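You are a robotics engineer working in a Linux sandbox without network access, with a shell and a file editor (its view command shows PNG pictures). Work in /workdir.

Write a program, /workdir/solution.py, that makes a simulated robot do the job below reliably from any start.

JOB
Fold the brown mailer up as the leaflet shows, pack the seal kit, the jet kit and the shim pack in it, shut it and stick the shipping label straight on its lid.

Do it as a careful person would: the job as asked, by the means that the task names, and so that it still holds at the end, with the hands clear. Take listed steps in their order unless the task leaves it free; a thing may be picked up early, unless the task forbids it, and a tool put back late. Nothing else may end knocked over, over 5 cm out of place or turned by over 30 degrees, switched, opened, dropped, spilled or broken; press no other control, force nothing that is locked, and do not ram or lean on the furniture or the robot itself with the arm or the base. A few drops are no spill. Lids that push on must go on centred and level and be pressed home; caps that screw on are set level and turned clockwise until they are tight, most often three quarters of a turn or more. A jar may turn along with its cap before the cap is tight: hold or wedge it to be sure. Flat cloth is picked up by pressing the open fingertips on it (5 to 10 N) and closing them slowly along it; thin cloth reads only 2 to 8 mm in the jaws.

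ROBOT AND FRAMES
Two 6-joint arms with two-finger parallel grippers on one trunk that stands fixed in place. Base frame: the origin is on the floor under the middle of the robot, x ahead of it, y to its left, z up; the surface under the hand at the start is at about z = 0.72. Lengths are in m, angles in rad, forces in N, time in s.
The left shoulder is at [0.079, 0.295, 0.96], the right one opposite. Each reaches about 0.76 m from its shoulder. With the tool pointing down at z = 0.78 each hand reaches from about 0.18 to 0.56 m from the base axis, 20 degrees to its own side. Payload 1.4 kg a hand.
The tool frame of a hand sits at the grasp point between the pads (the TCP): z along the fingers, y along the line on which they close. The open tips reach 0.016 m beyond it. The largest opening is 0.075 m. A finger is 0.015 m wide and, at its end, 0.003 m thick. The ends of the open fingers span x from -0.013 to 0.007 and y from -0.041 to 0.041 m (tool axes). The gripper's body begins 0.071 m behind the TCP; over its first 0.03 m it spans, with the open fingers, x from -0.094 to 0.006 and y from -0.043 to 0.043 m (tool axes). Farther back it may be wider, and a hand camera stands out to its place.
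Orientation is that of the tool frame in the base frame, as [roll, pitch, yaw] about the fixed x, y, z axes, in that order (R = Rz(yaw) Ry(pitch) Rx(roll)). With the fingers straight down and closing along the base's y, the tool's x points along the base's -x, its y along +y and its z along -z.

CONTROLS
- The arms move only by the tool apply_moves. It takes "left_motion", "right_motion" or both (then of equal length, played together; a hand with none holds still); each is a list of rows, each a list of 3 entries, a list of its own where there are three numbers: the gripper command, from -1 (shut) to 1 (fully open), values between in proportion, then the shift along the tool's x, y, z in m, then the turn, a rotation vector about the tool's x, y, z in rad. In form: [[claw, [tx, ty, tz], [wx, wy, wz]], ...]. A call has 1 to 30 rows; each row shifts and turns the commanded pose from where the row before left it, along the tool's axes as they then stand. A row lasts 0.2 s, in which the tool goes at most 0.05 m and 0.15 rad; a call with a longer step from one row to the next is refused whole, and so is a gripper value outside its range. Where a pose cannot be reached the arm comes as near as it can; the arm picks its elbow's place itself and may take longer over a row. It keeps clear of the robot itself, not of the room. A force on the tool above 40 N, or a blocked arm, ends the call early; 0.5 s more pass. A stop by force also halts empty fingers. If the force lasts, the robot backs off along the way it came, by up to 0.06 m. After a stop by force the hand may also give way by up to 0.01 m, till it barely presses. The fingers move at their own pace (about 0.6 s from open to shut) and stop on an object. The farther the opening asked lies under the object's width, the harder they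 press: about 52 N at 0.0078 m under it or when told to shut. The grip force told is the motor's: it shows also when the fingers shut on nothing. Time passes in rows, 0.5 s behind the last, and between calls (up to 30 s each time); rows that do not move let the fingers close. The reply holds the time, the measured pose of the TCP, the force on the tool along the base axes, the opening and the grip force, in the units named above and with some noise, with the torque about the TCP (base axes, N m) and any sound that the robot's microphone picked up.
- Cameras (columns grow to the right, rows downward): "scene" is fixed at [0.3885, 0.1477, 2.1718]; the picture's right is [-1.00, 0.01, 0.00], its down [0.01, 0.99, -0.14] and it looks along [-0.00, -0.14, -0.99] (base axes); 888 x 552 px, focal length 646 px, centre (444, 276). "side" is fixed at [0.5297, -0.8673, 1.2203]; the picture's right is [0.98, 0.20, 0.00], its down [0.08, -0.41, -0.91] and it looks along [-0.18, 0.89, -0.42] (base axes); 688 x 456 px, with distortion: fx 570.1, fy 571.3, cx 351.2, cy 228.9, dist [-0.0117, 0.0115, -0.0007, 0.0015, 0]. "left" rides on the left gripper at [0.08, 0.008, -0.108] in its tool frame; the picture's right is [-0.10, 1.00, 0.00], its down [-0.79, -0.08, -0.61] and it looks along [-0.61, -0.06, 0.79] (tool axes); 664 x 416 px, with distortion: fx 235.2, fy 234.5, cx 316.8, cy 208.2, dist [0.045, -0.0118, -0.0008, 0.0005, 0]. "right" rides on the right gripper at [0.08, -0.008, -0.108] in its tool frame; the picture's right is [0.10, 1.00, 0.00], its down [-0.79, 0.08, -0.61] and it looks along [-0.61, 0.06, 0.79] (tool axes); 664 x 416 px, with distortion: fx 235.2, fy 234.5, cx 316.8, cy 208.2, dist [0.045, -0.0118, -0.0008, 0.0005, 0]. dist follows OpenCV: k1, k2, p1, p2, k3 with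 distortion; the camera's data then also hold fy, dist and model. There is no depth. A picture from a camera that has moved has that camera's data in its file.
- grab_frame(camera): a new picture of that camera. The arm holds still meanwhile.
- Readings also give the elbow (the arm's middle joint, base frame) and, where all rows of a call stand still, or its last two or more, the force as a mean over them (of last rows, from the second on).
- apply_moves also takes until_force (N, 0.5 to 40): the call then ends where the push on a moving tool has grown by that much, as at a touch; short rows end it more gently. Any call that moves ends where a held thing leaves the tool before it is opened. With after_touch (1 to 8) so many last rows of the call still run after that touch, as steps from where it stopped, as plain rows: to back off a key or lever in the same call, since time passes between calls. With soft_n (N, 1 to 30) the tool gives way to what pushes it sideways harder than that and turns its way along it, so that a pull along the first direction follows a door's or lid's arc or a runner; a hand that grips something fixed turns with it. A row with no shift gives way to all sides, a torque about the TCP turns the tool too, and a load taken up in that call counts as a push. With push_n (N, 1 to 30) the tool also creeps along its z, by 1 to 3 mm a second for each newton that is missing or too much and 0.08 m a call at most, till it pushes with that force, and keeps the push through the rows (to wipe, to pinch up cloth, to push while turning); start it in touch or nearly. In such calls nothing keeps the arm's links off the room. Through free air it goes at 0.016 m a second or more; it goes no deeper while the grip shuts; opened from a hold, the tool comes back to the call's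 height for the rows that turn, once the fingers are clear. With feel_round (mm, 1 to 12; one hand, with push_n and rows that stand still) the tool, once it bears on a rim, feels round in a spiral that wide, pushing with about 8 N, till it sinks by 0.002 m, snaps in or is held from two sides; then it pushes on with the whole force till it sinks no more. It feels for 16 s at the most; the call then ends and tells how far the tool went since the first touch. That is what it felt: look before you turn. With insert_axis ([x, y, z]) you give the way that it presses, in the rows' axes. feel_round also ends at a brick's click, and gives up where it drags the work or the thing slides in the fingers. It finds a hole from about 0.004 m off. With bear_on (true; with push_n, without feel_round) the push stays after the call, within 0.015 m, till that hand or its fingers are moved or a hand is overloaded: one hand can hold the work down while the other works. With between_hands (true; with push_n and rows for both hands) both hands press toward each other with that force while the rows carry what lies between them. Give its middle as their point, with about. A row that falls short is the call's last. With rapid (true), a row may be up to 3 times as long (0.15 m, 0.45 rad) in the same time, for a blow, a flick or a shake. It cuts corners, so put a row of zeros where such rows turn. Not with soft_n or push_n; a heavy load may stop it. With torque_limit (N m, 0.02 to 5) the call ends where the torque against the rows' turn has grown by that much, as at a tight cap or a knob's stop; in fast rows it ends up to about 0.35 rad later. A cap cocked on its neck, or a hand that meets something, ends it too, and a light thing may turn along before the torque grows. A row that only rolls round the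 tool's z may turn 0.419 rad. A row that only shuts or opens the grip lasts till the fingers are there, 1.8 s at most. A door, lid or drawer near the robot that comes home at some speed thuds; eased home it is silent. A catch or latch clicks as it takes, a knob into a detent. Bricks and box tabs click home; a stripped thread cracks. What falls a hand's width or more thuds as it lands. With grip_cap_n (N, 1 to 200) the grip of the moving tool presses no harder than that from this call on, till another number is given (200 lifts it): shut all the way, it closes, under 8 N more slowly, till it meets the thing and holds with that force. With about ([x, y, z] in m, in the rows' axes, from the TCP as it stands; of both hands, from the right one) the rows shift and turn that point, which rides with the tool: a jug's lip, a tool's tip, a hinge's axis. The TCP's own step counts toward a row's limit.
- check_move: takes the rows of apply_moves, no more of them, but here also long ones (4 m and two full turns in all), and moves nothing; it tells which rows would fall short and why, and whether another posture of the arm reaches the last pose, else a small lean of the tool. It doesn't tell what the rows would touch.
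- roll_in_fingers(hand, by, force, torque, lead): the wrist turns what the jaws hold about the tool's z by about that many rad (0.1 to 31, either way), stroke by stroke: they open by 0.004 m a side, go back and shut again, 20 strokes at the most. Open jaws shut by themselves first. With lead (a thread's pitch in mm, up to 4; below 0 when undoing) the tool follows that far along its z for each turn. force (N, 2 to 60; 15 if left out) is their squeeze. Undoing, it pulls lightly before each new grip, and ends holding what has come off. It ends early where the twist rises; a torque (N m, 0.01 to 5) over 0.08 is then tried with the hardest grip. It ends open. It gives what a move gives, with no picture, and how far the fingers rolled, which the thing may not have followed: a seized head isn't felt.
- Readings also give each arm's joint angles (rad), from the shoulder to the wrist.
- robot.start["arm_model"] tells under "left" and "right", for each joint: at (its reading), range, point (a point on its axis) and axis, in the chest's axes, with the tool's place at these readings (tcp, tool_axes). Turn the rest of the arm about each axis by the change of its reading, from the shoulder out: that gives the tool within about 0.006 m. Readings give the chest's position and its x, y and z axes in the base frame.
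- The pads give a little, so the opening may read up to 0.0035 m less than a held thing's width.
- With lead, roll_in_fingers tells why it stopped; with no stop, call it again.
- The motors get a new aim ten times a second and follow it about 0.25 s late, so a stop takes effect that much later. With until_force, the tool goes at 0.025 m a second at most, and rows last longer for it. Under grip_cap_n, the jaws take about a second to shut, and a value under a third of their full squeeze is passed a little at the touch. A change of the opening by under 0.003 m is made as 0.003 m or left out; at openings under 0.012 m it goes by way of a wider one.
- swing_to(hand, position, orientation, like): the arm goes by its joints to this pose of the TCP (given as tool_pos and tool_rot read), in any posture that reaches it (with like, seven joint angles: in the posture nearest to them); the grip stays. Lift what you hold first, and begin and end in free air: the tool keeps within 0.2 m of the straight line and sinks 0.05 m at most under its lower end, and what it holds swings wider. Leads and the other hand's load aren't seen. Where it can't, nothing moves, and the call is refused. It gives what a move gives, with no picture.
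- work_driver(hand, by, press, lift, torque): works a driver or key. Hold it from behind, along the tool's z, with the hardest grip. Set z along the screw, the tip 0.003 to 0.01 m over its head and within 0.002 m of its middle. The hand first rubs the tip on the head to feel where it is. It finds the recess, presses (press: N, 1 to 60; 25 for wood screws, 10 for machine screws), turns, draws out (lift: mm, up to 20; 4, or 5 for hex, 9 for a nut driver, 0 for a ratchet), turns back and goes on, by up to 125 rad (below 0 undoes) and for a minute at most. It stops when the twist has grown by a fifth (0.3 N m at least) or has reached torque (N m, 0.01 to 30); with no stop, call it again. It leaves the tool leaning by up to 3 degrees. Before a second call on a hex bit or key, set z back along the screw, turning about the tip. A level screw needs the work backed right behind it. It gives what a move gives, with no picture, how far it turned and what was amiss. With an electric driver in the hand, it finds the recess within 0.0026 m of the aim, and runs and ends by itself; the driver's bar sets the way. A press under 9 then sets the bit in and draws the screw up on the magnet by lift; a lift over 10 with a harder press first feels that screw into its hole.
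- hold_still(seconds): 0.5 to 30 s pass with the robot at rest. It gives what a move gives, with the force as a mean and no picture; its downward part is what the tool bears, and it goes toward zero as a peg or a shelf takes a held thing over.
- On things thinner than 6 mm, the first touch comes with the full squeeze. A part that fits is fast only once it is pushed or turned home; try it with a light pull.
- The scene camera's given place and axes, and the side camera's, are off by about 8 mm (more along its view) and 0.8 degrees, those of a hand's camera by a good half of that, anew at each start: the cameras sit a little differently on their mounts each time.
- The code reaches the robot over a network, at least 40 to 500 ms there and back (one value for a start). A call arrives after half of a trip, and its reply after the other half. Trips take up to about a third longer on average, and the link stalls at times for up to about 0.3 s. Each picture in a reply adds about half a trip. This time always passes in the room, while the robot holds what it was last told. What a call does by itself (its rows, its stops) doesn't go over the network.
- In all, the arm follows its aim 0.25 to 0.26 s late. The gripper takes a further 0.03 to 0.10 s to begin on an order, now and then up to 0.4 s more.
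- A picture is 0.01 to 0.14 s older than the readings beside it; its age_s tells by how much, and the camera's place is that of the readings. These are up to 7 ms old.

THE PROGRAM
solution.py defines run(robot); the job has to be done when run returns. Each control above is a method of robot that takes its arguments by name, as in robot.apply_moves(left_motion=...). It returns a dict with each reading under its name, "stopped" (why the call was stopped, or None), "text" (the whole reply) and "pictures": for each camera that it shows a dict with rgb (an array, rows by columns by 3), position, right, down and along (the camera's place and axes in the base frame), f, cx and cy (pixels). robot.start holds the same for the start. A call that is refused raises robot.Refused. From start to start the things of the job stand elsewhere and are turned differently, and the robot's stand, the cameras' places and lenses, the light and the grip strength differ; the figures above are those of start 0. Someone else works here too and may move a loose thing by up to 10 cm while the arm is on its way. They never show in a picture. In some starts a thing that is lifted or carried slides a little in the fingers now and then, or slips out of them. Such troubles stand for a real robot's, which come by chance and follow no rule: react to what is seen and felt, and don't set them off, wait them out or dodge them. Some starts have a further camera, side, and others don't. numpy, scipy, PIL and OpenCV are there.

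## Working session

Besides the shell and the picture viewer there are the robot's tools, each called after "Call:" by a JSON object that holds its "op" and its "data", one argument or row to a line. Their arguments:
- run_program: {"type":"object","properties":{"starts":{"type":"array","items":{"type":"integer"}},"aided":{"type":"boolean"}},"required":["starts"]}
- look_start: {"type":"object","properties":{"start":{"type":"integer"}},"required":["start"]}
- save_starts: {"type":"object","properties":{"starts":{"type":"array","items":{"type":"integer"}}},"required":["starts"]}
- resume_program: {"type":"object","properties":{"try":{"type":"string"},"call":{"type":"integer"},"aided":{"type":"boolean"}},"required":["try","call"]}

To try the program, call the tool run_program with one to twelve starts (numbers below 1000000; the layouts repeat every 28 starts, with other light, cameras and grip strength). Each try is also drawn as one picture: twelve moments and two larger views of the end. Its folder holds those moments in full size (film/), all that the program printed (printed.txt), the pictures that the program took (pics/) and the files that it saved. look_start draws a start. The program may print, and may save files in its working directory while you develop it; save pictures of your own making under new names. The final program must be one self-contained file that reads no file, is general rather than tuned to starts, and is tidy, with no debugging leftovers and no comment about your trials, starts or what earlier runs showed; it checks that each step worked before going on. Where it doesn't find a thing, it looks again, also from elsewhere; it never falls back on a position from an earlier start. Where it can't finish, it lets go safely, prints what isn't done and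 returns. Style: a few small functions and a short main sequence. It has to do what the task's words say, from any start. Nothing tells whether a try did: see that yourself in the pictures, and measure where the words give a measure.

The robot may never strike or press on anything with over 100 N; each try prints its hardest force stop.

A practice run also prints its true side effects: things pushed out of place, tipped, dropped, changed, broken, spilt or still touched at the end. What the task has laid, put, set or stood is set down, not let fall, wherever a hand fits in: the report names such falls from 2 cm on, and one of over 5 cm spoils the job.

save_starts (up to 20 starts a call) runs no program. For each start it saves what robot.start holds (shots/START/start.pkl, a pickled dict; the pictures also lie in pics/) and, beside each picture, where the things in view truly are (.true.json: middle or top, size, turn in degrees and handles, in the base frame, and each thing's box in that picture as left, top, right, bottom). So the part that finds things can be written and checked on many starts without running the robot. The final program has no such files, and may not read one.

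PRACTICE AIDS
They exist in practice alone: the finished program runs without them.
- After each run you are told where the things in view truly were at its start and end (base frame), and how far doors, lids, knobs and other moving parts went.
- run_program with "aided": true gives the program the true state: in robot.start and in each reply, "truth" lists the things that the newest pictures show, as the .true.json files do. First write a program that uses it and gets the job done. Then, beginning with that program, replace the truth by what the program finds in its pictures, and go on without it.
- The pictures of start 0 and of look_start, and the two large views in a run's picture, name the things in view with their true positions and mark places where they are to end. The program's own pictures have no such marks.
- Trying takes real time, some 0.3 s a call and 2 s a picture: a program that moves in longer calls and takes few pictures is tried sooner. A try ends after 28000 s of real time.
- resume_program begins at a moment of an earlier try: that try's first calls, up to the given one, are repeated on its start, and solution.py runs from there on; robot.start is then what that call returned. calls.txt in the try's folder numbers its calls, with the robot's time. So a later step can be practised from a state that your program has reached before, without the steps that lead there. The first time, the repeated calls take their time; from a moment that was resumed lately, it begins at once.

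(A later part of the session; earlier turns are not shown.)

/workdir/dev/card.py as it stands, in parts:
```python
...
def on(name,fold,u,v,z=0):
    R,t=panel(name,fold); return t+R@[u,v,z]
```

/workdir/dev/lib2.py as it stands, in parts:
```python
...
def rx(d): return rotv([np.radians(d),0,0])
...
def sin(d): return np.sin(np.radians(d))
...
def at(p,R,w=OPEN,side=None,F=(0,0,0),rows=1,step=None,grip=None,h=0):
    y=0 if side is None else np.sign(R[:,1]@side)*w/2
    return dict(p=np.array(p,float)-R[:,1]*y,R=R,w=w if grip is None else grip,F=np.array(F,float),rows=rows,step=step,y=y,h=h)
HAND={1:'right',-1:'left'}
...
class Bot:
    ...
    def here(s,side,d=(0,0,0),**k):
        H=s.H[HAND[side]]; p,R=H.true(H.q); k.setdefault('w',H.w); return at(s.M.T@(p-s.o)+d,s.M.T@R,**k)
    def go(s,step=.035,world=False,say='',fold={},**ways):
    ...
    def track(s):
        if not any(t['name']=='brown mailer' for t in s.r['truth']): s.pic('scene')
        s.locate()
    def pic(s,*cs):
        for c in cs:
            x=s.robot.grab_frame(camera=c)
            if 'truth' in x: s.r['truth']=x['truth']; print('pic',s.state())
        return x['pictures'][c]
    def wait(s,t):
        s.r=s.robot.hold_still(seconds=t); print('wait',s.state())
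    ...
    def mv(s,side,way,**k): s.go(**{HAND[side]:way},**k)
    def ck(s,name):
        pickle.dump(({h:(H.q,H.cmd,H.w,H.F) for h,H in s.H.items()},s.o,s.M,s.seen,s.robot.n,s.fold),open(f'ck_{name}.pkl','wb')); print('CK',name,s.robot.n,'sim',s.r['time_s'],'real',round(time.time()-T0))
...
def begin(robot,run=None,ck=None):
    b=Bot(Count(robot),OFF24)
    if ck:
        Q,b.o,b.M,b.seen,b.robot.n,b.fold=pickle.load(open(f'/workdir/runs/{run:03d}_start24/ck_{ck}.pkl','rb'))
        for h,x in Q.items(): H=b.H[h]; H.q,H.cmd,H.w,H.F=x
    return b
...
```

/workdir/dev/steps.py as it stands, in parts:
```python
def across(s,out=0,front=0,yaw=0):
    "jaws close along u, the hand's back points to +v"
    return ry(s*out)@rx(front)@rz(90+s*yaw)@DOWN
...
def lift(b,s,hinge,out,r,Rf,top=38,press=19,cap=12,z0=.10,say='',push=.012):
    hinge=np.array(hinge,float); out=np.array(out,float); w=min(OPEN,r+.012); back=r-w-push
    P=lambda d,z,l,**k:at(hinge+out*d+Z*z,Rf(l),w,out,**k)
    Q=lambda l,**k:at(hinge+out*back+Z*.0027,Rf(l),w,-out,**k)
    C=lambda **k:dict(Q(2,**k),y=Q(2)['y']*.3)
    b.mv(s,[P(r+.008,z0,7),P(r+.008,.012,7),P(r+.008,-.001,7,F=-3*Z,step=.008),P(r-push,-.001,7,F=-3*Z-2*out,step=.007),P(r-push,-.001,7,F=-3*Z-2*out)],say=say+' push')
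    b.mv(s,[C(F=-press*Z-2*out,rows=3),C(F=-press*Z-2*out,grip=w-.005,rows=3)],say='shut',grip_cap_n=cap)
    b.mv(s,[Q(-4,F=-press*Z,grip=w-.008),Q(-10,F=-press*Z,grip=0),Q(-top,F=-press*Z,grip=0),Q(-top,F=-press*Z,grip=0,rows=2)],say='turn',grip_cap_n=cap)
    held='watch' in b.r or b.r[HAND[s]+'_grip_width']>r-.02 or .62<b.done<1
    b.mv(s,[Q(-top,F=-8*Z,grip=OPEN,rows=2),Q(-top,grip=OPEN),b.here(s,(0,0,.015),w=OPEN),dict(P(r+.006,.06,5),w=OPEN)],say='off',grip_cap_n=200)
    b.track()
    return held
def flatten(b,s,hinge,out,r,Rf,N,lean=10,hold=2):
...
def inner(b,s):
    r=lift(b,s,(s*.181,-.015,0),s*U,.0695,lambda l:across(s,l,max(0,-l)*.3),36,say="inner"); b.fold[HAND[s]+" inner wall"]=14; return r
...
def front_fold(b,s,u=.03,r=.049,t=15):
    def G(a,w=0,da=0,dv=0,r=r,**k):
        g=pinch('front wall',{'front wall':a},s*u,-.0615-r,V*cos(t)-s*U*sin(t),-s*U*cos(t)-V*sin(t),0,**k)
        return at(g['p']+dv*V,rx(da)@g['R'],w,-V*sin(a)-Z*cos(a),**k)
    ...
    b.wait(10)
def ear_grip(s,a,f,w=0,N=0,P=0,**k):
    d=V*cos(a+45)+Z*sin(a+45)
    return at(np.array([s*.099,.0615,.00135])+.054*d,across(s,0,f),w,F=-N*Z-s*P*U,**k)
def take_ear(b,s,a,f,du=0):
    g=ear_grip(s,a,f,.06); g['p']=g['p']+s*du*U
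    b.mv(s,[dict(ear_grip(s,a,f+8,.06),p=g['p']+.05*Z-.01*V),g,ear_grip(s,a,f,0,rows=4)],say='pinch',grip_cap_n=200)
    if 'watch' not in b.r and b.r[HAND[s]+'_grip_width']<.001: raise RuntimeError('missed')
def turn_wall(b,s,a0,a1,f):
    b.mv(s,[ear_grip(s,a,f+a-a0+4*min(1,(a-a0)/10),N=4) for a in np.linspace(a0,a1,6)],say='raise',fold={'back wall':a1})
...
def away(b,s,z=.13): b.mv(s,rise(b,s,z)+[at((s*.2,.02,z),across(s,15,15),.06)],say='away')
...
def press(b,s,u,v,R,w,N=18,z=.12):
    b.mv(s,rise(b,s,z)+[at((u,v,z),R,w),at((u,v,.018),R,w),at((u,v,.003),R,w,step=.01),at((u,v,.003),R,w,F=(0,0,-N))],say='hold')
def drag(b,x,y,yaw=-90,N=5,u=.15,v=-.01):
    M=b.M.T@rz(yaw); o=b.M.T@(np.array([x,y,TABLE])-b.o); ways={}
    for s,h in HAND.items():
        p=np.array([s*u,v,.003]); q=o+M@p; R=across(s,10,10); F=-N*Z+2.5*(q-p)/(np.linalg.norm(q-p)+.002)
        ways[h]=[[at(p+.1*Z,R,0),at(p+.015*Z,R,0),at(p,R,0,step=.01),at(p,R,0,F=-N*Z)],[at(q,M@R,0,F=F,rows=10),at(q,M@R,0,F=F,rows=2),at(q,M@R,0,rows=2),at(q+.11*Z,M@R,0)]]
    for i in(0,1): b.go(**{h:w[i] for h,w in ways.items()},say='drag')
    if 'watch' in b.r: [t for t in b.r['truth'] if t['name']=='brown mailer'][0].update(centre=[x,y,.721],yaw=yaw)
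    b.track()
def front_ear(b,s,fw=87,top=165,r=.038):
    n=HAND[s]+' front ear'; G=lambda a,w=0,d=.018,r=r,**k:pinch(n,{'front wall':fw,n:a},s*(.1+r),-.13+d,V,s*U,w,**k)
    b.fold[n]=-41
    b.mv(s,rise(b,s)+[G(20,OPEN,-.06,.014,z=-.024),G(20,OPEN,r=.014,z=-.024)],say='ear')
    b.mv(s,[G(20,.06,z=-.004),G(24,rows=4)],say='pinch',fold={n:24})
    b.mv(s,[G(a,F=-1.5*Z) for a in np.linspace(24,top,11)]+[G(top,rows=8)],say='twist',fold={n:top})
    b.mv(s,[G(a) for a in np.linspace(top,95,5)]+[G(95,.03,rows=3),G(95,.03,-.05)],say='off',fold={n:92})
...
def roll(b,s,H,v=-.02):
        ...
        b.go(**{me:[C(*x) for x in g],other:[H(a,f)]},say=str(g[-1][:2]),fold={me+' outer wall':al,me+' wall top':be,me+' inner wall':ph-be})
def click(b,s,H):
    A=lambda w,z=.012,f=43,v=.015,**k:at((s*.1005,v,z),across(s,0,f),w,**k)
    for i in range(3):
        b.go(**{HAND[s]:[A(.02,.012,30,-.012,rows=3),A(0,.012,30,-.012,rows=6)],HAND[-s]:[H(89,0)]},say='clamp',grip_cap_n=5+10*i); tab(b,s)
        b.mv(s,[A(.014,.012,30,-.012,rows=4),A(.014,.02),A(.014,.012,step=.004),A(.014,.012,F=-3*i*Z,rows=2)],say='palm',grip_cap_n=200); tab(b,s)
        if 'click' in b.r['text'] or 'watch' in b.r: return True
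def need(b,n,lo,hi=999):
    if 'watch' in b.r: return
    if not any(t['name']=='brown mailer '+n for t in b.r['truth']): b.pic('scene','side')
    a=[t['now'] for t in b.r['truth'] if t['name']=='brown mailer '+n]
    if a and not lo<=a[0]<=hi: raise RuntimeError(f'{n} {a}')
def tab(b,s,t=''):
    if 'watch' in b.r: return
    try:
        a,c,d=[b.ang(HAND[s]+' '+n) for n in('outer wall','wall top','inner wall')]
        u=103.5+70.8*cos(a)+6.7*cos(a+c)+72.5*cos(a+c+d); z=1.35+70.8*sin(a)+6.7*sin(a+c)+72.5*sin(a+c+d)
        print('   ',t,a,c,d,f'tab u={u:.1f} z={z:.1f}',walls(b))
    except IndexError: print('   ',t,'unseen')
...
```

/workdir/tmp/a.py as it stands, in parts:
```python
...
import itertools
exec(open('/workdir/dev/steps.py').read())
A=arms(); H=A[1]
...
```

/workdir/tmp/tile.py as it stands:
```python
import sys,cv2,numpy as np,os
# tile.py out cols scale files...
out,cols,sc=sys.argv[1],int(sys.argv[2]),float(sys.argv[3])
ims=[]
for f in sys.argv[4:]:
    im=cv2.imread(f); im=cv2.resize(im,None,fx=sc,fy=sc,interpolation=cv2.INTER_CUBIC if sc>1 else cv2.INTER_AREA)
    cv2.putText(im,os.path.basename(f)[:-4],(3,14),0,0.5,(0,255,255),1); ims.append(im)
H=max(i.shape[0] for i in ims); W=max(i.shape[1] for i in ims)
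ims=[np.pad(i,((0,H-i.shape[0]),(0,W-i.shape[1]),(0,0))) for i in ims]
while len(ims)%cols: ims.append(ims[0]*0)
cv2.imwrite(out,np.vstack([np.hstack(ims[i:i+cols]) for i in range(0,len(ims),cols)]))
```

```bash
cd /workdir
python3 - <<'E'
s=open('dev/steps.py').read()
a=s.index("    b.track()\n    b.mv(s,[dict(G(131,.014"); e=s.index("def ear_grip")
s=s[:a]+'''    def K(a,l,N,w=.032,**k): return at(on('front wall',{'front wall':a},s*u,-.0615-r,-.00135),rx(131-a0-l+(a0-90))@G(131)['R'],w,-V,F=-N*Z+V*min(N,10)*.4*sin(a),**k)
    a0=131
    b.mv(s,[K(133,41,8,.02,rows=2),K(138,28,12),K(141,10,14),K(146,8,24,rows=2),K(150,8,32,rows=2),K(152,8,32,rows=10)],say='press',fold={'front wall':150})
    for a in(160,168):
        b.mv(s,[K(a,8,30,rows=15)],say='press',fold={'front wall':a})
    b.mv(s,[K(165,8,12,rows=2),K(150,8,4),K(130,8,2),K(110,5,1),K(92,0,0),K(88,0,0,.04),at((s*u,-.0615,.13),K(88,0,0)['R'],.04)],say='off',fold={'front wall':92})
'''.replace("131-a0-l+(a0-90)","41-l").replace("    a0=131\n","")+s[e:]
a=s.index("def click("); e=s.index("def need")
s=s[:a]+'''def click(b,s,H):
    A=lambda w,N=0,z=.019,f=43,v=.02,**k:at((s*.102,v,z),across(s,-4,f),w,F=-N*Z,h=.08,**k)
    b.go(**{HAND[s]:[A(.02,0,.016,30,-.005,rows=2),A(0,0,.016,30,-.005,rows=6)],HAND[-s]:[H(89,0)]},say='clamp',grip_cap_n=12); tab(b,s)
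    b.mv(s,[A(.014,0,.016,30,-.005,rows=2),A(.014,0,.028),A(0,0,.028,rows=5)],say='clamp',grip_cap_n=12); tab(b,s)
    for N in(8,16,22):
        b.mv(s,[A(0,N,rows=3),A(0,N,rows=3)],say=f'press{N}',grip_cap_n=6); tab(b,s)
        if 'click' in b.r['text']: break
    b.mv(s,[A(0,0,rows=2),A(.03,0,rows=3),A(.03,0,.1,v=-.02)],say='off',grip_cap_n=200); tab(b,s)
'''+s[e:]
s=s.replace("G(20,OPEN,-.06,.014,z=-.024),G(20,OPEN,r=.014,z=-.024)","G(20,OPEN,-.06,.008,z=-.028),G(20,OPEN,r=.008,z=-.028)")
open('dev/steps.py','w').write(s)
E
dev/mk <<'E' | cut -c1-150 | head -12
def run(robot):
    b=begin(robot,48,'c')
    front_fold(b,1,r=.056); need(b,'front wall',90); b.ck('d'); b.fold.update({'back wall':35})
    if 'watch' in b.r: [t for t in b.r['truth'] if t['name']=='brown mailer'][0].update(centre=[.355,.005,.721],yaw=-89)
    for s in(1,-1):
        away(b,s); b.track(); press(b,-s,-s*.165,.0,across(-s,0,10),.04,12)
        front_ear(b,s); away(b,s); away(b,-s)
    b.pic('scene'); b.ck('e')
    for s in(1,-1): inner(b,s) or inner(b,s); away(b,s)
    drag(b,.405,0,u=.14); b.ck('f'); s=1
    take_ear(b,-s,35,-6); turn_wall(b,-s,35,82,-6); b.track(); b.ck('g')
    H=lambda a,p:ear_grip(-s,a,a-38,N=4,P=p,rows=3)
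    roll(b,s,H); need(b,'right inner wall',60); b.ck('h')
    click(b,s,H); b.ck('i')
    b.go(left=[ear_grip(-s,89,51,.03,rows=3),b.here(-s,(0,-.03,.08),w=.03)],say='let go'); b.wait(3); b.pic('side','scene'); tab(b,s); b.ck('k')
E
```

```text
under r/11 fing:fw=4@10
turn r/9 wrist:rfe=2@6
off r/10 fing:rbe=-1@1 wrist:rfe=2@1
off l/10 fing:lbe=-1@1
pinch l/9 fing:lbe=1@6
raise l/11 fing:lbe=0@2
down l/9 fing:lbe=1@0
under r/8 fing:riw=3@3
under l/8 fing:lbe=1@1
(78, 42) r/11 fing:riw=2@2
(78, 42) l/11 fing:lbe=1@0
(90, 75) l/3 fing:lbe=1@0 fing:lfe=5@2
```

Call:
{"op": "resume_program", "data": {
  "try": "048_start24",
  "call": 47,
  "aided": true
}}

```text
start 24: the program ran to its end; ended at 279 s after 57 calls; force stops 0; side effects: none; picture: runs/058_start24/film.png
truly, at the start (base frame, m): brown mailer middle [0.377, -0.019, 0.721], turned -99.0 degrees; seal kit middle [0.435, 0.419, 0.74], turned -98.0 degrees; brown mailer inside top [0.381, -0.02, 0.723], turned -99.0 degrees; jet kit middle [0.593, 0.397, 0.74], turned -98.0 degrees; shim pack middle [0.514, 0.408, 0.74], turned -98.0 degrees; shipping label middle [0.529, -0.328, 0.795], turned -68.0 degrees; label feeder middle [0.564, -0.314, 0.757], turned -68.0 degrees; brown mailer right inner wall middle [0.344, -0.233, 0.721], turned to 0.0 degrees (shut 90.0, open 0.0); brown mailer right wall top middle [0.35, -0.195, 0.721], turned to 0.0 degrees (shut 90.0, open 0.0); brown mailer right outer wall middle [0.356, -0.157, 0.721], turned to 0.0 degrees (shut 90.0, open 0.0); brown mailer right back ear middle [0.452, -0.16, 0.721], turned to 0.0 degrees (shut 90.0, open 0.0); brown mailer right lid wing middle [0.55, -0.166, 0.721], turned to 0.0 degrees (shut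 90.0, open 0.0); brown mailer right front ear middle [0.263, -0.131, 0.721], turned to -0.0 degrees (shut 90.0, open 0.0); parts order board middle [0.512, 0.398, 0.734], turned 172.0 degrees; brown mailer left inner wall middle [0.41, 0.194, 0.721], turned to 0.0 degrees (shut 90.0, open 0.0)
truly, at the end (base frame, m): brown mailer middle [0.406, -0.007, 0.721], turned -87.0 degrees; seal kit middle [0.435, 0.419, 0.74], turned -98.0 degrees; brown mailer inside top [0.41, -0.007, 0.723], turned -87.0 degrees; jet kit middle [0.593, 0.397, 0.74], turned -98.0 degrees; shim pack middle [0.514, 0.408, 0.74], turned -98.0 degrees; shipping label middle [0.529, -0.328, 0.795], turned -68.0 degrees; brown mailer right wall top middle [0.41, -0.107, 0.793], turned to 79.8 degrees (shut 90.0, open 0.0); brown mailer right front ear middle [0.375, -0.109, 0.757], turned to 89.6 degrees (shut 90.0, open 0.0); brown mailer right inner wall middle [0.41, -0.103, 0.759], turned to 99.5 degrees (shut 90.0, open 0.0); brown mailer right outer wall middle [0.41, -0.111, 0.757], turned to 89.7 degrees (shut 90.0, open 0.0); brown mailer left lid wing middle [0.461, 0.114, 0.853], turned to 0.1 degrees (shut 90.0, open 0.0); brown mailer left front ear middle [0.366, 0.092, 0.757], turned to 88.7 degrees (shut 90.0, open 0.0); brown mailer right lid wing middle [0.472, -0.123, 0.853], turned to -1.4 degrees (shut 90.0, open 0.0); brown mailer right back ear middle [0.443, -0.106, 0.755], turned to 89.6 degrees (shut 90.0, open 0.0); brown mailer left back ear middle [0.434, 0.094, 0.755], turned to 89.2 degrees (shut 90.0, open 0.0); brown mailer front wall middle [0.343, -0.01, 0.757], turned to 88.1 degrees (shut 90.0, open 0.0)
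truly, parts that move: brown mailer right inner wall turns from 90 (shut) to 0 (open) degrees: 0 at the start, 0 to 111.2 on the way, 99.5 at the end; brown mailer right wall top turns from 90 (shut) to 0 (open) degrees: 0 at the start, -0.1 to 83 on the way, 79.8 at the end; brown mailer right outer wall turns from 90 (shut) to 0 (open) degrees: 0 at the start, -0.2 to 90.4 on the way, 89.7 at the end; brown mailer right back ear turns from 90 (shut) to 0 (open) degrees: 0 at the start, 0 to 93.7 on the way, 89.6 at the end; brown mailer right lid wing turns from 90 (shut) to 0 (open) degrees: 0 at the start, -1.4 to 0.1 on the way, -1.4 at the end; brown mailer right front ear turns from 90 (shut) to 0 (open) degrees: -0 at the start, -76.4 to 164.1 on the way, 89.6 at the end; brown mailer left inner wall turns from 90 (shut) to 0 (open) degrees: 0 at the start, 0 to 37.1 on the way, 12.3 at the end; brown mailer front wall turns from 90 (shut) to 0 (open) degrees: 20.3 at the start, 20.3 to 162.4 on the way, 88.1 at the end
201,20,130 e 1,-0,-0 F -0,1,0 w60 M0,0,2/0/0
inner push l -196,-17,3 e 5,-2,-0 F -1,-3,1 w75 M16,3,2/1/0
shut l -199,-17,-2 e 2,-2,-3 F -1,-2,16 w72 M16,3,2/1/0
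turn l -190,-16,22 e 4,-1,-3 F -3,-0,14 w66 M17,3,2/1/0 liw=37
off l -218,-15,63 e 2,0,-1 F 1,2,-1 w75 M17,3,2/1/0 liw=12
away l -200,20,130 e -0,-0,-0 F -1,-1,-1 w60 M0,0,2/0/0
drag r 142,-12,1 e 2,-2,-2 F -1,1,4 w0 l -142,-12,2 e -2,-2,-1 F 2,3,4 w0 M0,0,1/0/0
drag r 146,31,109 e 1,-2,-4 F 1,-1,-1 w0 l -134,46,111 e -0,-2,-2 F 0,0,-3 w0 M5,43,2/-2/0
CK f 85 sim 238.7 real 308
pinch l -97,71,56 e 2,0,2 F -1,-2,0 w2 M6,1,2/0/0 rbe=92
raise l -96,25,44 e 3,-4,-1 F 1,2,4 w2 M7,4,2/1/0 lbe=88 B=86
CK g 87 sim 244.6 real 323
down r 263,-24,-0 e -1,-4,-1 F 3,1,1 w0 l -101,22,42 e -2,-5,-0 F -1,-1,6 w2 M0,0,1/0/0 lbe=90 B=88
under r 200,-15,37 e -3,5,7 F 4,2,-3 w0 l -106,28,42 e -7,1,-0 F -4,0,4 w2 M-13,2,1/-3/0 riw=30 lbe=95 rwt=13 row=9
(78, 42) r 116,-16,103 e -8,4,7 F 2,-1,1 w30 l -99,27,43 e 0,0,0 F -2,0,3 w2 M-8,-5,2/-6/0 riw=18 lbe=96 rwt=6 row=83
(90, 75) r 101,-19,83 e -2,1,1 F 2,-2,4 w60 l -95,25,42 e 4,-1,0 F -6,0,4 w2 M-7,-9,1/-8/0 rwt=42 lbe=98 riw=31 row=90
(90, 115) r 87,-27,51 e -4,-7,-5 F 1,-2,2 w65 l -88,22,42 e 11,-2,1 F -1,1,4 w2 M-2,-14,1/-11/0 rwt=83 riw=38 row=86
(90, 145) r 96,-31,22 e 6,-11,-7 F -0,2,2 w50 l -92,21,40 e 7,-3,-0 F 2,2,7 w2 M-1,-14,2/-10/0 row=88 riw=79 rbe=90 rwt=78
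(90, 172) r 98,-31,12 e 0,-11,-0 F 0,-2,6 w20 l -93,22,41 e 6,-2,1 F 1,1,6 w2 M-1,-13,2/-10/0 row=90 riw=100 rbe=92 rwt=72
CK h 94 sim 257.3 real 374
clamp r 101,-8,15 e -1,-3,-1 F 1,0,1 w10 l -99,22,40 e -0,-2,-0 F -1,-1,5 w3 M-2,-3,3/-3/1 riw=111 lbe=93 rbe=90 rwt=69 lfe=89
     90.3 68.9 111.1 tab u=97.2 z=2.0 [None, None]
clamp r 105,14,21 e 3,-6,-7 F 1,1,0 w10 M1,4,2/0/0 lbe=90
     90.3 68.8 111.2 tab u=97.2 z=2.0 [None, None]
press8 r 105,12,18 e 3,-8,-1 F 0,-2,11 w10 M1,4,1/0/0 rwt=70
     90.3 70.4 109.7 tab u=97.3 z=1.9 [None, None]
press16 r 104,11,15 e 2,-9,-4 F 1,-2,18 w10 M1,4,1/0/0 riw=102 rwt=78
     90.3 78.2 102.1 tab u=97.3 z=1.0 [None, None]
heard: click, click
press22 r 104,10,14 e 2,-10,-5 F 1,-2,23 w10 M1,4,1/0/0 riw=100 rwt=80
     90.3 80.0 100.3 tab u=97.3 z=0.8 [None, None]
off r 102,-19,99 e -0,1,-1 F -3,3,-2 w30 M1,5,1/1/0
     89.7 79.8 99.5 tab u=96.0 z=0.9 [None, None]
CK i 100 sim 272.6 real 422
let go l -98,-6,118 e 1,0,-2 F 0,2,-3 w30 M1,5,1/1/0
wait M1,5,1/1/0
pic M1,5,1/1/0
pic M1,5,1/1/0
     89.7 79.8 99.5 tab u=96.0 z=0.9 [88.1, None]
CK k 104 sim 278.1 real 433
```

```bash
cd /workdir
head -24 runs/058_start24/printed.txt; python3 tmp/tile.py tmp/a.png 2 1 $(ls runs/058_start24/pics/*scene.png | tail -1) $(ls runs/058_start24/pics/*side.png | tail -1)
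```

```text
under r 32,-100,25 e 2,-3,1 F -0,-2,1 w50 M0,4,2/1/0
pinch r 27,-89,52 e -3,2,3 F -1,-0,3 w3 M-4,8,6/0/4 F=50
turn r 29,-63,53 e -1,-1,-5 F 2,-3,2 w3 M-3,7,2/0/0 F=87
pull r 27,-186,56 e -3,-4,-1 F -0,2,2 w3 M-1,-116,3/0/1
turn r 31,-23,41 e 1,1,-3 F 3,-5,5 w3 M-1,12,1/1/0 F=129
press r 31,-0,19 e 1,-3,-8 F -2,-2,26 w32 M-2,15,1/1/0 F=147 rfe=-23 lfe=-23
press r 31,2,16 e 1,-4,-4 F -1,-2,27 w32 M-2,15,1/1/0 F=152 rfe=-40 lfe=-40
press r 31,5,9 e 1,-4,-4 F -1,-4,27 w32 M-2,15,1/1/0 F=162 rfe=-76 lfe=-76
off r 31,-63,128 e 1,-2,-2 F -3,2,-1 w40 M-0,17,2/2/0 F=94 rfe=-38 lfe=-38
CK d 56 sim 156.3 real 101
away r 199,20,131 e -1,-0,1 F -1,2,0 w60 M-0,17,2/2/0
hold l -165,-3,1 e -0,-3,-2 F 0,1,9 w40 M0,0,1/0/0
ear r 115,-88,52 e -2,-1,1 F 1,-2,2 w75 M0,0,1/0/0
pinch r 135,-55,53 e 0,-6,0 F 0,3,0 w2 M0,0,2/0/0 rfe=25
twist r 65,-60,51 e 1,-5,-1 F 4,-2,0 w2 M0,0,2/0/0 rfe=164 F=87
off r 97,-33,119 e 1,-3,-2 F 1,-1,-1 w30 M0,0,1/0/0 rfe=91
away r 200,19,129 e -0,-1,-1 F -2,6,-1 w60 M0,0,1/0/0
away l -198,21,130 e 2,1,-0 F 1,5,0 w60 M0,0,2/0/0
away l -198,22,133 e 2,2,3 F 0,4,0 w60 M0,0,2/0/0
hold r 167,-3,1 e 2,-3,-2 F -0,-1,9 w40 M0,0,1/0/0
ear l -116,-86,54 e 1,2,4 F -0,-0,2 w75 M0,0,1/0/0
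pinch l -137,-52,55 e -2,-4,2 F -2,-3,3 w2 M0,0,2/0/0 lfe=24
twist l -58,-55,54 e 5,-0,2 F 4,0,1 w2 M0,0,2/0/0 lfe=165
off l -98,-31,119 e -1,-1,-2 F -3,-2,-1 w30 M0,0,1/0/0 lfe=91
```

View /workdir/tmp/a.png

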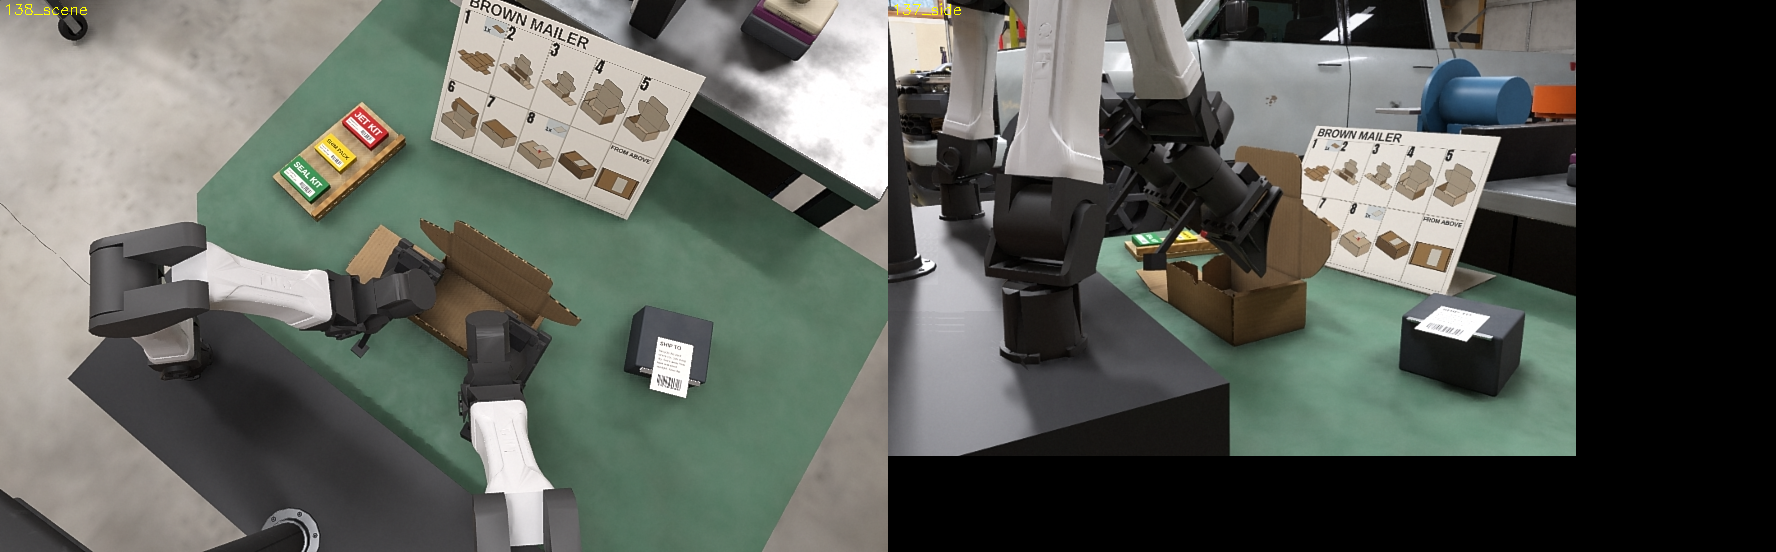

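```bash
cd /workdir; python3 - <<'E'
s=open('dev/steps.py').read()
a=s.index("def click("); e=s.index("def need")
s=s[:a]+'''def click(b,s,H):
    A=lambda w,N=0,z=.019,f=43,v=.02,**k:at((s*.102,v,z),across(s,-4,f),w,F=-N*Z,h=.08,**k)
    b.mv(s,[A(.02,0,.016,30,-.005,rows=2),A(0,0,.016,30,-.005,rows=6)],say='clamp',grip_cap_n=6); tab(b,s)
    b.mv(s,[A(.014,0,.016,30,-.005,rows=2),A(.014,0,.028),A(0,0,.028,rows=5)],say='clamp',grip_cap_n=6); tab(b,s)
    for N,w in((8,0),(14,.014),(22,.014),(22,0),(28,.014)):
        b.mv(s,[A(w,N,rows=3),A(w,N,rows=3)],say=f'press{N}',grip_cap_n=4); tab(b,s)
        if 'click' in b.r['text']: break
    b.mv(s,[A(0,0,rows=2),A(.03,0,rows=3),A(.03,0,.1,v=-.02)],say='off',grip_cap_n=200); tab(b,s)
'''+s[e:]
open('dev/steps.py','w').write(s)
E
dev/mk <<'E' | cut -c1-150 | head -12
def run(robot):
    b=begin(robot,58,'k'); s=-1; b.track()
    G=lambda w,z=.035,**k:at((-s*.1,0,z),across(-s,5,38),w,**k)
    b.mv(-s,[G(.04,.1),G(.04),G(0,rows=5)],say='hold',grip_cap_n=15); away(b,s)
    H=lambda a,p:G(0,F=-6*Z-.6*p*U*-s,rows=3)
    roll(b,s,H); need(b,'left inner wall',60); b.ck('l')
    click(b,s,H)
    b.mv(-s,[G(.04,rows=3),G(.04,.11)],say='let go',grip_cap_n=200); away(b,1); away(b,-1); b.pic('side','scene'); tab(b,s); b.ck('m')
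E
```

```text
hold r/10 fing:rfe=0@5 fing:row=-1@5 fing:rwt=-1@5 fing:riw=1@5
down r/8 fing:rfe=0@1 fing:row=-1@1 fing:rwt=-1@1 fing:riw=1@1
down slab (34, 2, 7) of 8
under l/8 fing:liw=3@3
under r/8 fing:rfe=0@1 fing:row=-1@1 fing:rwt=-1@1 fing:riw=1@1
under slab (34, 0, 7) of 8
(78, 42) l/11 fing:liw=2@2
(78, 42) r/11 fing:rfe=0@0 fing:row=-1@0 fing:rwt=-1@0 fing:riw=1@0
(90, 75) r/3 fing:rfe=0@0 fing:row=-1@0 fing:rwt=-1@0 fing:riw=1@0
(90, 115) r/3 fing:rfe=0@0 fing:row=-1@0 fing:rwt=-1@0 fing:riw=1@0
(90, 145) r/3 fing:rfe=0@0 fing:row=-1@0 fing:rwt=-1@0 fing:riw=1@0
(90, 145) slab (34, 2, 7) of 3
```

Call:
{"op": "resume_program", "data": {
  "try": "058_start24",
  "call": 104,
  "aided": true
}}

```text
start 24: the program crashed; ended at 289 s after 4 calls; force stops 1, the hardest at 40 N; side effects: post box right side is still touched; post box right inner is still touched; picture: runs/059_start24/film.png
truly, at the start (base frame, m): brown mailer middle [0.377, -0.019, 0.721], turned -99.0 degrees; seal kit middle [0.435, 0.419, 0.74], turned -98.0 degrees; brown mailer inside top [0.381, -0.02, 0.723], turned -99.0 degrees; jet kit middle [0.593, 0.397, 0.74], turned -98.0 degrees; shim pack middle [0.514, 0.408, 0.74], turned -98.0 degrees; shipping label middle [0.529, -0.328, 0.795], turned -68.0 degrees; label feeder middle [0.564, -0.314, 0.757], turned -68.0 degrees; brown mailer right inner wall middle [0.344, -0.233, 0.721], turned to 0.0 degrees (shut 90.0, open 0.0); brown mailer right wall top middle [0.35, -0.195, 0.721], turned to 0.0 degrees (shut 90.0, open 0.0); brown mailer right outer wall middle [0.356, -0.157, 0.721], turned to 0.0 degrees (shut 90.0, open 0.0); brown mailer right back ear middle [0.452, -0.16, 0.721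], turned to 0.0 degrees (shut 90.0, open 0.0); brown mailer right lid wing middle [0.55, -0.166, 0.721], turned to 0.0 degrees (shut 90.0, open 0.0); brown mailer right front ear middle [0.263, -0.131, 0.721], turned to -0.0 degrees (shut 90.0, open 0.0); parts order board middle [0.512, 0.398, 0.734], turned 172.0 degrees; brown mailer left inner wall middle [0.41, 0.194, 0.721], turned to 0.0 degrees (shut 90.0, open 0.0)
truly, at the end (base frame, m): brown mailer middle [0.403, -0.002, 0.729], turned -86.0 degrees; seal kit middle [0.435, 0.419, 0.74], turned -98.0 degrees; brown mailer inside top [0.407, -0.002, 0.73], turned -86.0 degrees; jet kit middle [0.593, 0.397, 0.74], turned -98.0 degrees; shim pack middle [0.514, 0.408, 0.74], turned -98.0 degrees; shipping label middle [0.529, -0.328, 0.795], turned -68.0 degrees; brown mailer right inner wall middle [0.41, -0.101, 0.759], turned to 99.5 degrees (shut 90.0, open 0.0); brown mailer right outer wall middle [0.411, -0.107, 0.757], turned to 89.7 degrees (shut 90.0, open 0.0); brown mailer right wall top middle [0.41, -0.106, 0.793], turned to 80.8 degrees (shut 90.0, open 0.0); brown mailer right front ear middle [0.375, -0.107, 0.757], turned to 89.6 degrees (shut 90.0, open 0.0); brown mailer right back ear middle [0.444, -0.101, 0.756], turned to 89.6 degrees (shut 90.0, open 0.0); brown mailer left inner wall middle [0.387, 0.213, 0.732], turned to 8.2 degrees (shut 90.0, open 0.0); brown mailer left wall top middle [0.39, 0.175, 0.731], turned to -3.0 degrees (shut 90.0, open 0.0); brown mailer right lid wing middle [0.474, -0.124, 0.852], turned to -1.4 degrees (shut 90.0, open 0.0); brown mailer front wall middle [0.34, -0.009, 0.763], turned to 88.2 degrees (shut 90.0, open 0.0); brown mailer back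 wall middle [0.464, 0.0, 0.764], turned to 90.3 degrees (shut 90.0, open 0.0)
truly, parts that move: brown mailer right inner wall turns from 90 (shut) to 0 (open) degrees: 0 at the start, 0 to 111.2 on the way, 99.5 at the end; brown mailer right wall top turns from 90 (shut) to 0 (open) degrees: 0 at the start, -0.1 to 83 on the way, 80.8 at the end; brown mailer right outer wall turns from 90 (shut) to 0 (open) degrees: 0 at the start, -0.2 to 90.4 on the way, 89.7 at the end; brown mailer right back ear turns from 90 (shut) to 0 (open) degrees: 0 at the start, 0 to 93.7 on the way, 89.6 at the end; brown mailer right lid wing turns from 90 (shut) to 0 (open) degrees: 0 at the start, -1.4 to 0.1 on the way, -1.4 at the end; brown mailer right front ear turns from 90 (shut) to 0 (open) degrees: -0 at the start, -76.4 to 164.1 on the way, 89.6 at the end; brown mailer left inner wall turns from 90 (shut) to 0 (open) degrees: 0 at the start, 0 to 37.1 on the way, 8.2 at the end; brown mailer front wall turns from 90 (shut) to 0 (open) degrees: 20.3 at the start, 20.3 to 162.4 on the way, 88.2 at the end
hold r 101,0,36 e 1,0,1 F -2,0,-0 w9 M-6,-4,10/1/5
away l -199,20,132 e 1,-0,2 F -0,-5,-0 w60 M-6,-4,10/1/5 B=90
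down l -266,-20,9 e -2,0,8 F -3,-6,10 w26 r 100,-1,35 e -0,-1,-0 F -0,0,4 w9 M-6,-4,9/1/4 liw=9 lwt=-3
STOP 8 stopped in row 3 (left hand): the force on the tool passed its limit a
Traceback (most recent call last):
  File "solution.py", line 309, in run
    roll(b,s,H); need(b,'left inner wall',60); b.ck('l')
    ~~~~^^^^^^^
  File "solution.py", line 274, in roll
    b.go(**{me:[at(X(.135,.001),R(42,25),0,step=.012,F=-1.5*Z+I),at(X(.118,.018),R(42,25),0,step=.01,F=1.5*Z+2*I),at(X(.10,.03),R(40,25),0,step=.012,F=2*Z+2*I)],other:[H(85,0),H(85,2)]},say='under')
    ~~~~^^^^^^^^^^^^^^^^^^^^^^^^^^^^^^^^^^^^^^^^^^^^^^^^^^^^^^^^^^^^^^^^^^^^^^^^^^^^^^^^^^^^^^^^^^^^^^^^^^^^^^^^^^^^^^^^^^^^^^^^^^^^^^^^^^^^^^^^^^^^^^^^^^^^^^^^^^^^^^^^^^^^^^^^^^^^^^^^^^^^^^^^^^^^^^
  File "solution.py", line 101, in go
    if not opts.get('until_force') and 'left the tool' not in s.r['stopped']: raise RuntimeError('stop')
                                                                              ^^^^^^^^^^^^^^^^^^^^^^^^^^
RuntimeError: stop
```

```bash
cd /workdir
dev/mk <<'E' | cut -c1-150 | grep slab
def run(robot):
    b=begin(robot,58,'k'); s=-1; b.track()
    G=lambda w,z=.035,**k:at((-s*.1,0.005,z),across(-s,-3,34),w,**k)
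    b.mv(-s,[G(.04,.1),G(.04),G(0,rows=5),G(0,F=-8*Z)],say='hold',grip_cap_n=15); away(b,s); b.mv(s,[b.here(s,w=0,rows=3)]); b.track()
    H=lambda a,p:G(0,F=-8*Z-.6*p*U*-s,rows=3)
    roll(b,s,H); need(b,'left inner wall',60); b.ck('l')
    click(b,s,H)
    b.mv(-s,[G(.04,rows=3),G(.04,.11)],say='let go',grip_cap_n=200); away(b,1); away(b,-1); b.pic('side','scene'); tab(b,s); b.ck('m')
E
```

```text
(no output)
```

Call:
{"op": "resume_program", "data": {
  "try": "058_start24",
  "call": 104,
  "aided": true
}}

```text
start 24: the program ran to its end; ended at 326 s after 23 calls; force stops 0; side effects: none; picture: runs/060_start24/film.png
truly, at the start (base frame, m): brown mailer middle [0.377, -0.019, 0.721], turned -99.0 degrees; seal kit middle [0.435, 0.419, 0.74], turned -98.0 degrees; brown mailer inside top [0.381, -0.02, 0.723], turned -99.0 degrees; jet kit middle [0.593, 0.397, 0.74], turned -98.0 degrees; shim pack middle [0.514, 0.408, 0.74], turned -98.0 degrees; shipping label middle [0.529, -0.328, 0.795], turned -68.0 degrees; label feeder middle [0.564, -0.314, 0.757], turned -68.0 degrees; brown mailer right inner wall middle [0.344, -0.233, 0.721], turned to 0.0 degrees (shut 90.0, open 0.0); brown mailer right wall top middle [0.35, -0.195, 0.721], turned to 0.0 degrees (shut 90.0, open 0.0); brown mailer right outer wall middle [0.356, -0.157, 0.721], turned to 0.0 degrees (shut 90.0, open 0.0); brown mailer right back ear middle [0.452, -0.16, 0.721], turned to 0.0 degrees (shut 90.0, open 0.0); brown mailer right lid wing middle [0.55, -0.166, 0.721], turned to 0.0 degrees (shut 90.0, open 0.0); brown mailer right front ear middle [0.263, -0.131, 0.721], turned to -0.0 degrees (shut 90.0, open 0.0); parts order board middle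 [0.512, 0.398, 0.734], turned 172.0 degrees; brown mailer left inner wall middle [0.41, 0.194, 0.721], turned to 0.0 degrees (shut 90.0, open 0.0)
truly, at the end (base frame, m): brown mailer middle [0.408, 0.0, 0.721], turned -88.0 degrees; seal kit middle [0.435, 0.419, 0.74], turned -98.0 degrees; brown mailer inside top [0.412, 0.0, 0.723], turned -88.0 degrees; jet kit middle [0.593, 0.397, 0.74], turned -98.0 degrees; shim pack middle [0.514, 0.408, 0.74], turned -98.0 degrees; shipping label middle [0.529, -0.328, 0.795], turned -68.0 degrees; brown mailer right lid wing middle [0.477, -0.116, 0.853], turned to -1.4 degrees (shut 90.0, open 0.0); brown mailer left lid wing middle [0.466, 0.121, 0.853], turned to 0.1 degrees (shut 90.0, open 0.0); brown mailer left wall top middle [0.402, 0.147, 0.781], turned to 52.8 degrees (shut 90.0, open 0.0); brown mailer left inner wall middle [0.404, 0.112, 0.792], turned to 61.5 degrees (shut 90.0, open 0.0); brown mailer right wall top middle [0.412, -0.1, 0.793], turned to 78.3 degrees (shut 90.0, open 0.0); brown mailer left outer wall middle [0.403, 0.126, 0.749], turned to 51.6 degrees (shut 90.0, open 0.0); brown mailer right outer wall middle [0.413, -0.103, 0.757], turned to 89.7 degrees (shut 90.0, open 0.0); brown mailer right inner wall middle [0.412, -0.096, 0.759], turned to 101.0 degrees (shut 90.0, open 0.0); brown mailer left back ear middle [0.438, 0.102, 0.756], turned to 89.3 degrees (shut 90.0, open 0.0); brown mailer left front ear middle [0.369, 0.099, 0.757], turned to 89.5 degrees (shut 90.0, open 0.0)
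truly, parts that move: brown mailer right inner wall turns from 90 (shut) to 0 (open) degrees: 0 at the start, 0 to 101 on the way, 101 at the end; brown mailer right wall top turns from 90 (shut) to 0 (open) degrees: 0 at the start, 0 to 79.8 on the way, 78.3 at the end; brown mailer right outer wall turns from 90 (shut) to 0 (open) degrees: 0 at the start, 0 to 90.3 on the way, 89.7 at the end; brown mailer right back ear turns from 90 (shut) to 0 (open) degrees: 0 at the start, 0 to 0 on the way, 0 at the end; brown mailer right lid wing turns from 90 (shut) to 0 (open) degrees: 0 at the start, -1.4 to 0 on the way, -1.4 at the end; brown mailer right front ear turns from 90 (shut) to 0 (open) degrees: -0 at the start, -0 to 90 on the way, 89.6 at the end; brown mailer left inner wall turns from 90 (shut) to 0 (open) degrees: 0 at the start, 0 to 102.1 on the way, 61.5 at the end; brown mailer left lid wing turns from 90 (shut) to 0 (open) degrees: 0.1 at the start, 0.1 to 0.1 on the way, 0.1 at the end
hold r 96,4,34 e -4,-1,-1 F -2,2,4 w9 M-6,-2,1/1/0 B=90
away l -199,19,132 e 1,-1,2 F -1,-3,-0 w60 M-6,-2,1/1/0
down l -264,-23,-0 e -0,-3,-1 F -1,-2,4 w0 r 101,3,34 e 1,-2,-1 F 1,-1,7 w9 M0,0,1/0/0
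under l -198,-15,38 e 6,5,8 F -3,1,-4 w0 r 106,3,33 e 6,-2,-2 F 4,-2,8 w10 M5,1,1/0/0 liw=34 lwt=12 low=12
(78, 42) l -112,-13,108 e 13,7,11 F -2,-1,4 w30 r 103,2,33 e 3,-3,-2 F 3,-2,6 w10 M2,-0,1/0/0 liw=24 lwt=7 low=85
(90, 75) l -98,-18,85 e 5,2,3 F -4,-1,4 w60 r 103,2,33 e 3,-3,-2 F 4,-1,9 w9 M2,-0,1/0/0 lwt=33 liw=39 low=90
(90, 115) l -89,-27,50 e 2,-7,-5 F -3,-2,3 w65 r 100,3,34 e -0,-2,-1 F 3,-3,8 w9 M-1,-1,1/0/0 lwt=83 low=86
(90, 145) l -95,-31,24 e -5,-11,-5 F 2,1,1 w50 r 100,3,34 e 0,-2,-1 F -0,1,9 w9 M-1,-1,1/0/0 low=89 liw=53 lwt=98
(90, 172) l -93,-25,12 e 4,-5,-0 F 0,0,4 w36 r 100,2,33 e 0,-3,-2 F 1,-1,7 w9 M-1,-1,1/0/0 liw=62
CK l 114 sim 302.9 real 80
clamp l -97,-18,14 e 5,-13,-2 F -1,-1,0 w26 M-3,2,2/-2/0 liw=80 lwt=85
     90.1 85.3 80.1 tab u=78.5 z=2.5 [88.0, None]
clamp l -100,4,18 e 2,-16,-10 F 3,-1,-1 w22 M-2,8,2/-4/0 liw=90 lwt=78
     90.2 78.4 90.1 tab u=82.5 z=2.4 [87.5, None]
press8 l -100,3,14 e 2,-17,-5 F -2,-4,11 w23 M-2,8,1/-4/0
     90.3 77.8 90.8 tab u=82.6 z=2.4 [87.3, None]
press14 l -102,3,13 e -0,-17,-6 F -3,-4,18 w18 M-2,8,1/-4/0 lfe=91 low=90 liw=102 lwt=71 lbe=92
     90.4 71.2 101.8 tab u=88.3 z=2.2 [87.8, None]
press22 l -103,2,12 e -1,-18,-7 F -3,-4,24 w18 M-2,8,1/-4/0
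     90.4 71.2 101.8 tab u=88.3 z=2.2 [87.8, None]
press22 l -103,2,12 e -1,-18,-7 F -3,-5,24 w18 M-2,8,1/-4/0
     90.4 71.1 102.0 tab u=88.4 z=2.2 [87.8, None]
press28 l -104,-2,7 e -2,-22,-12 F -3,-5,30 w18 M-2,8,1/-4/0
     90.4 71.0 102.1 tab u=88.4 z=2.3 [87.8, None]
off l -100,-19,99 e 2,1,-1 F 1,2,-0 w30 M-1,4,1/-2/0 liw=62 lfe=90 lwt=53 low=52 lbe=89
     51.7 52.8 61.5 tab u=75.4 z=80.9 [None, None]
let go r 100,3,107 e 0,-2,-3 F 2,-0,-3 w40 M-1,4,1/-2/0 rwt=78
away r 200,20,130 e 0,-0,0 F 0,-6,-0 w60 M-1,4,1/-2/0
away l -199,19,132 e 1,-1,2 F 0,-5,-1 w60 M-1,4,1/-2/0
pic M-1,4,1/-2/0
pic M-1,4,1/-2/0
     51.6 52.8 61.5 tab u=75.5 z=81.0 [None, None]
CK m 127 sim 325.5 real 155
```

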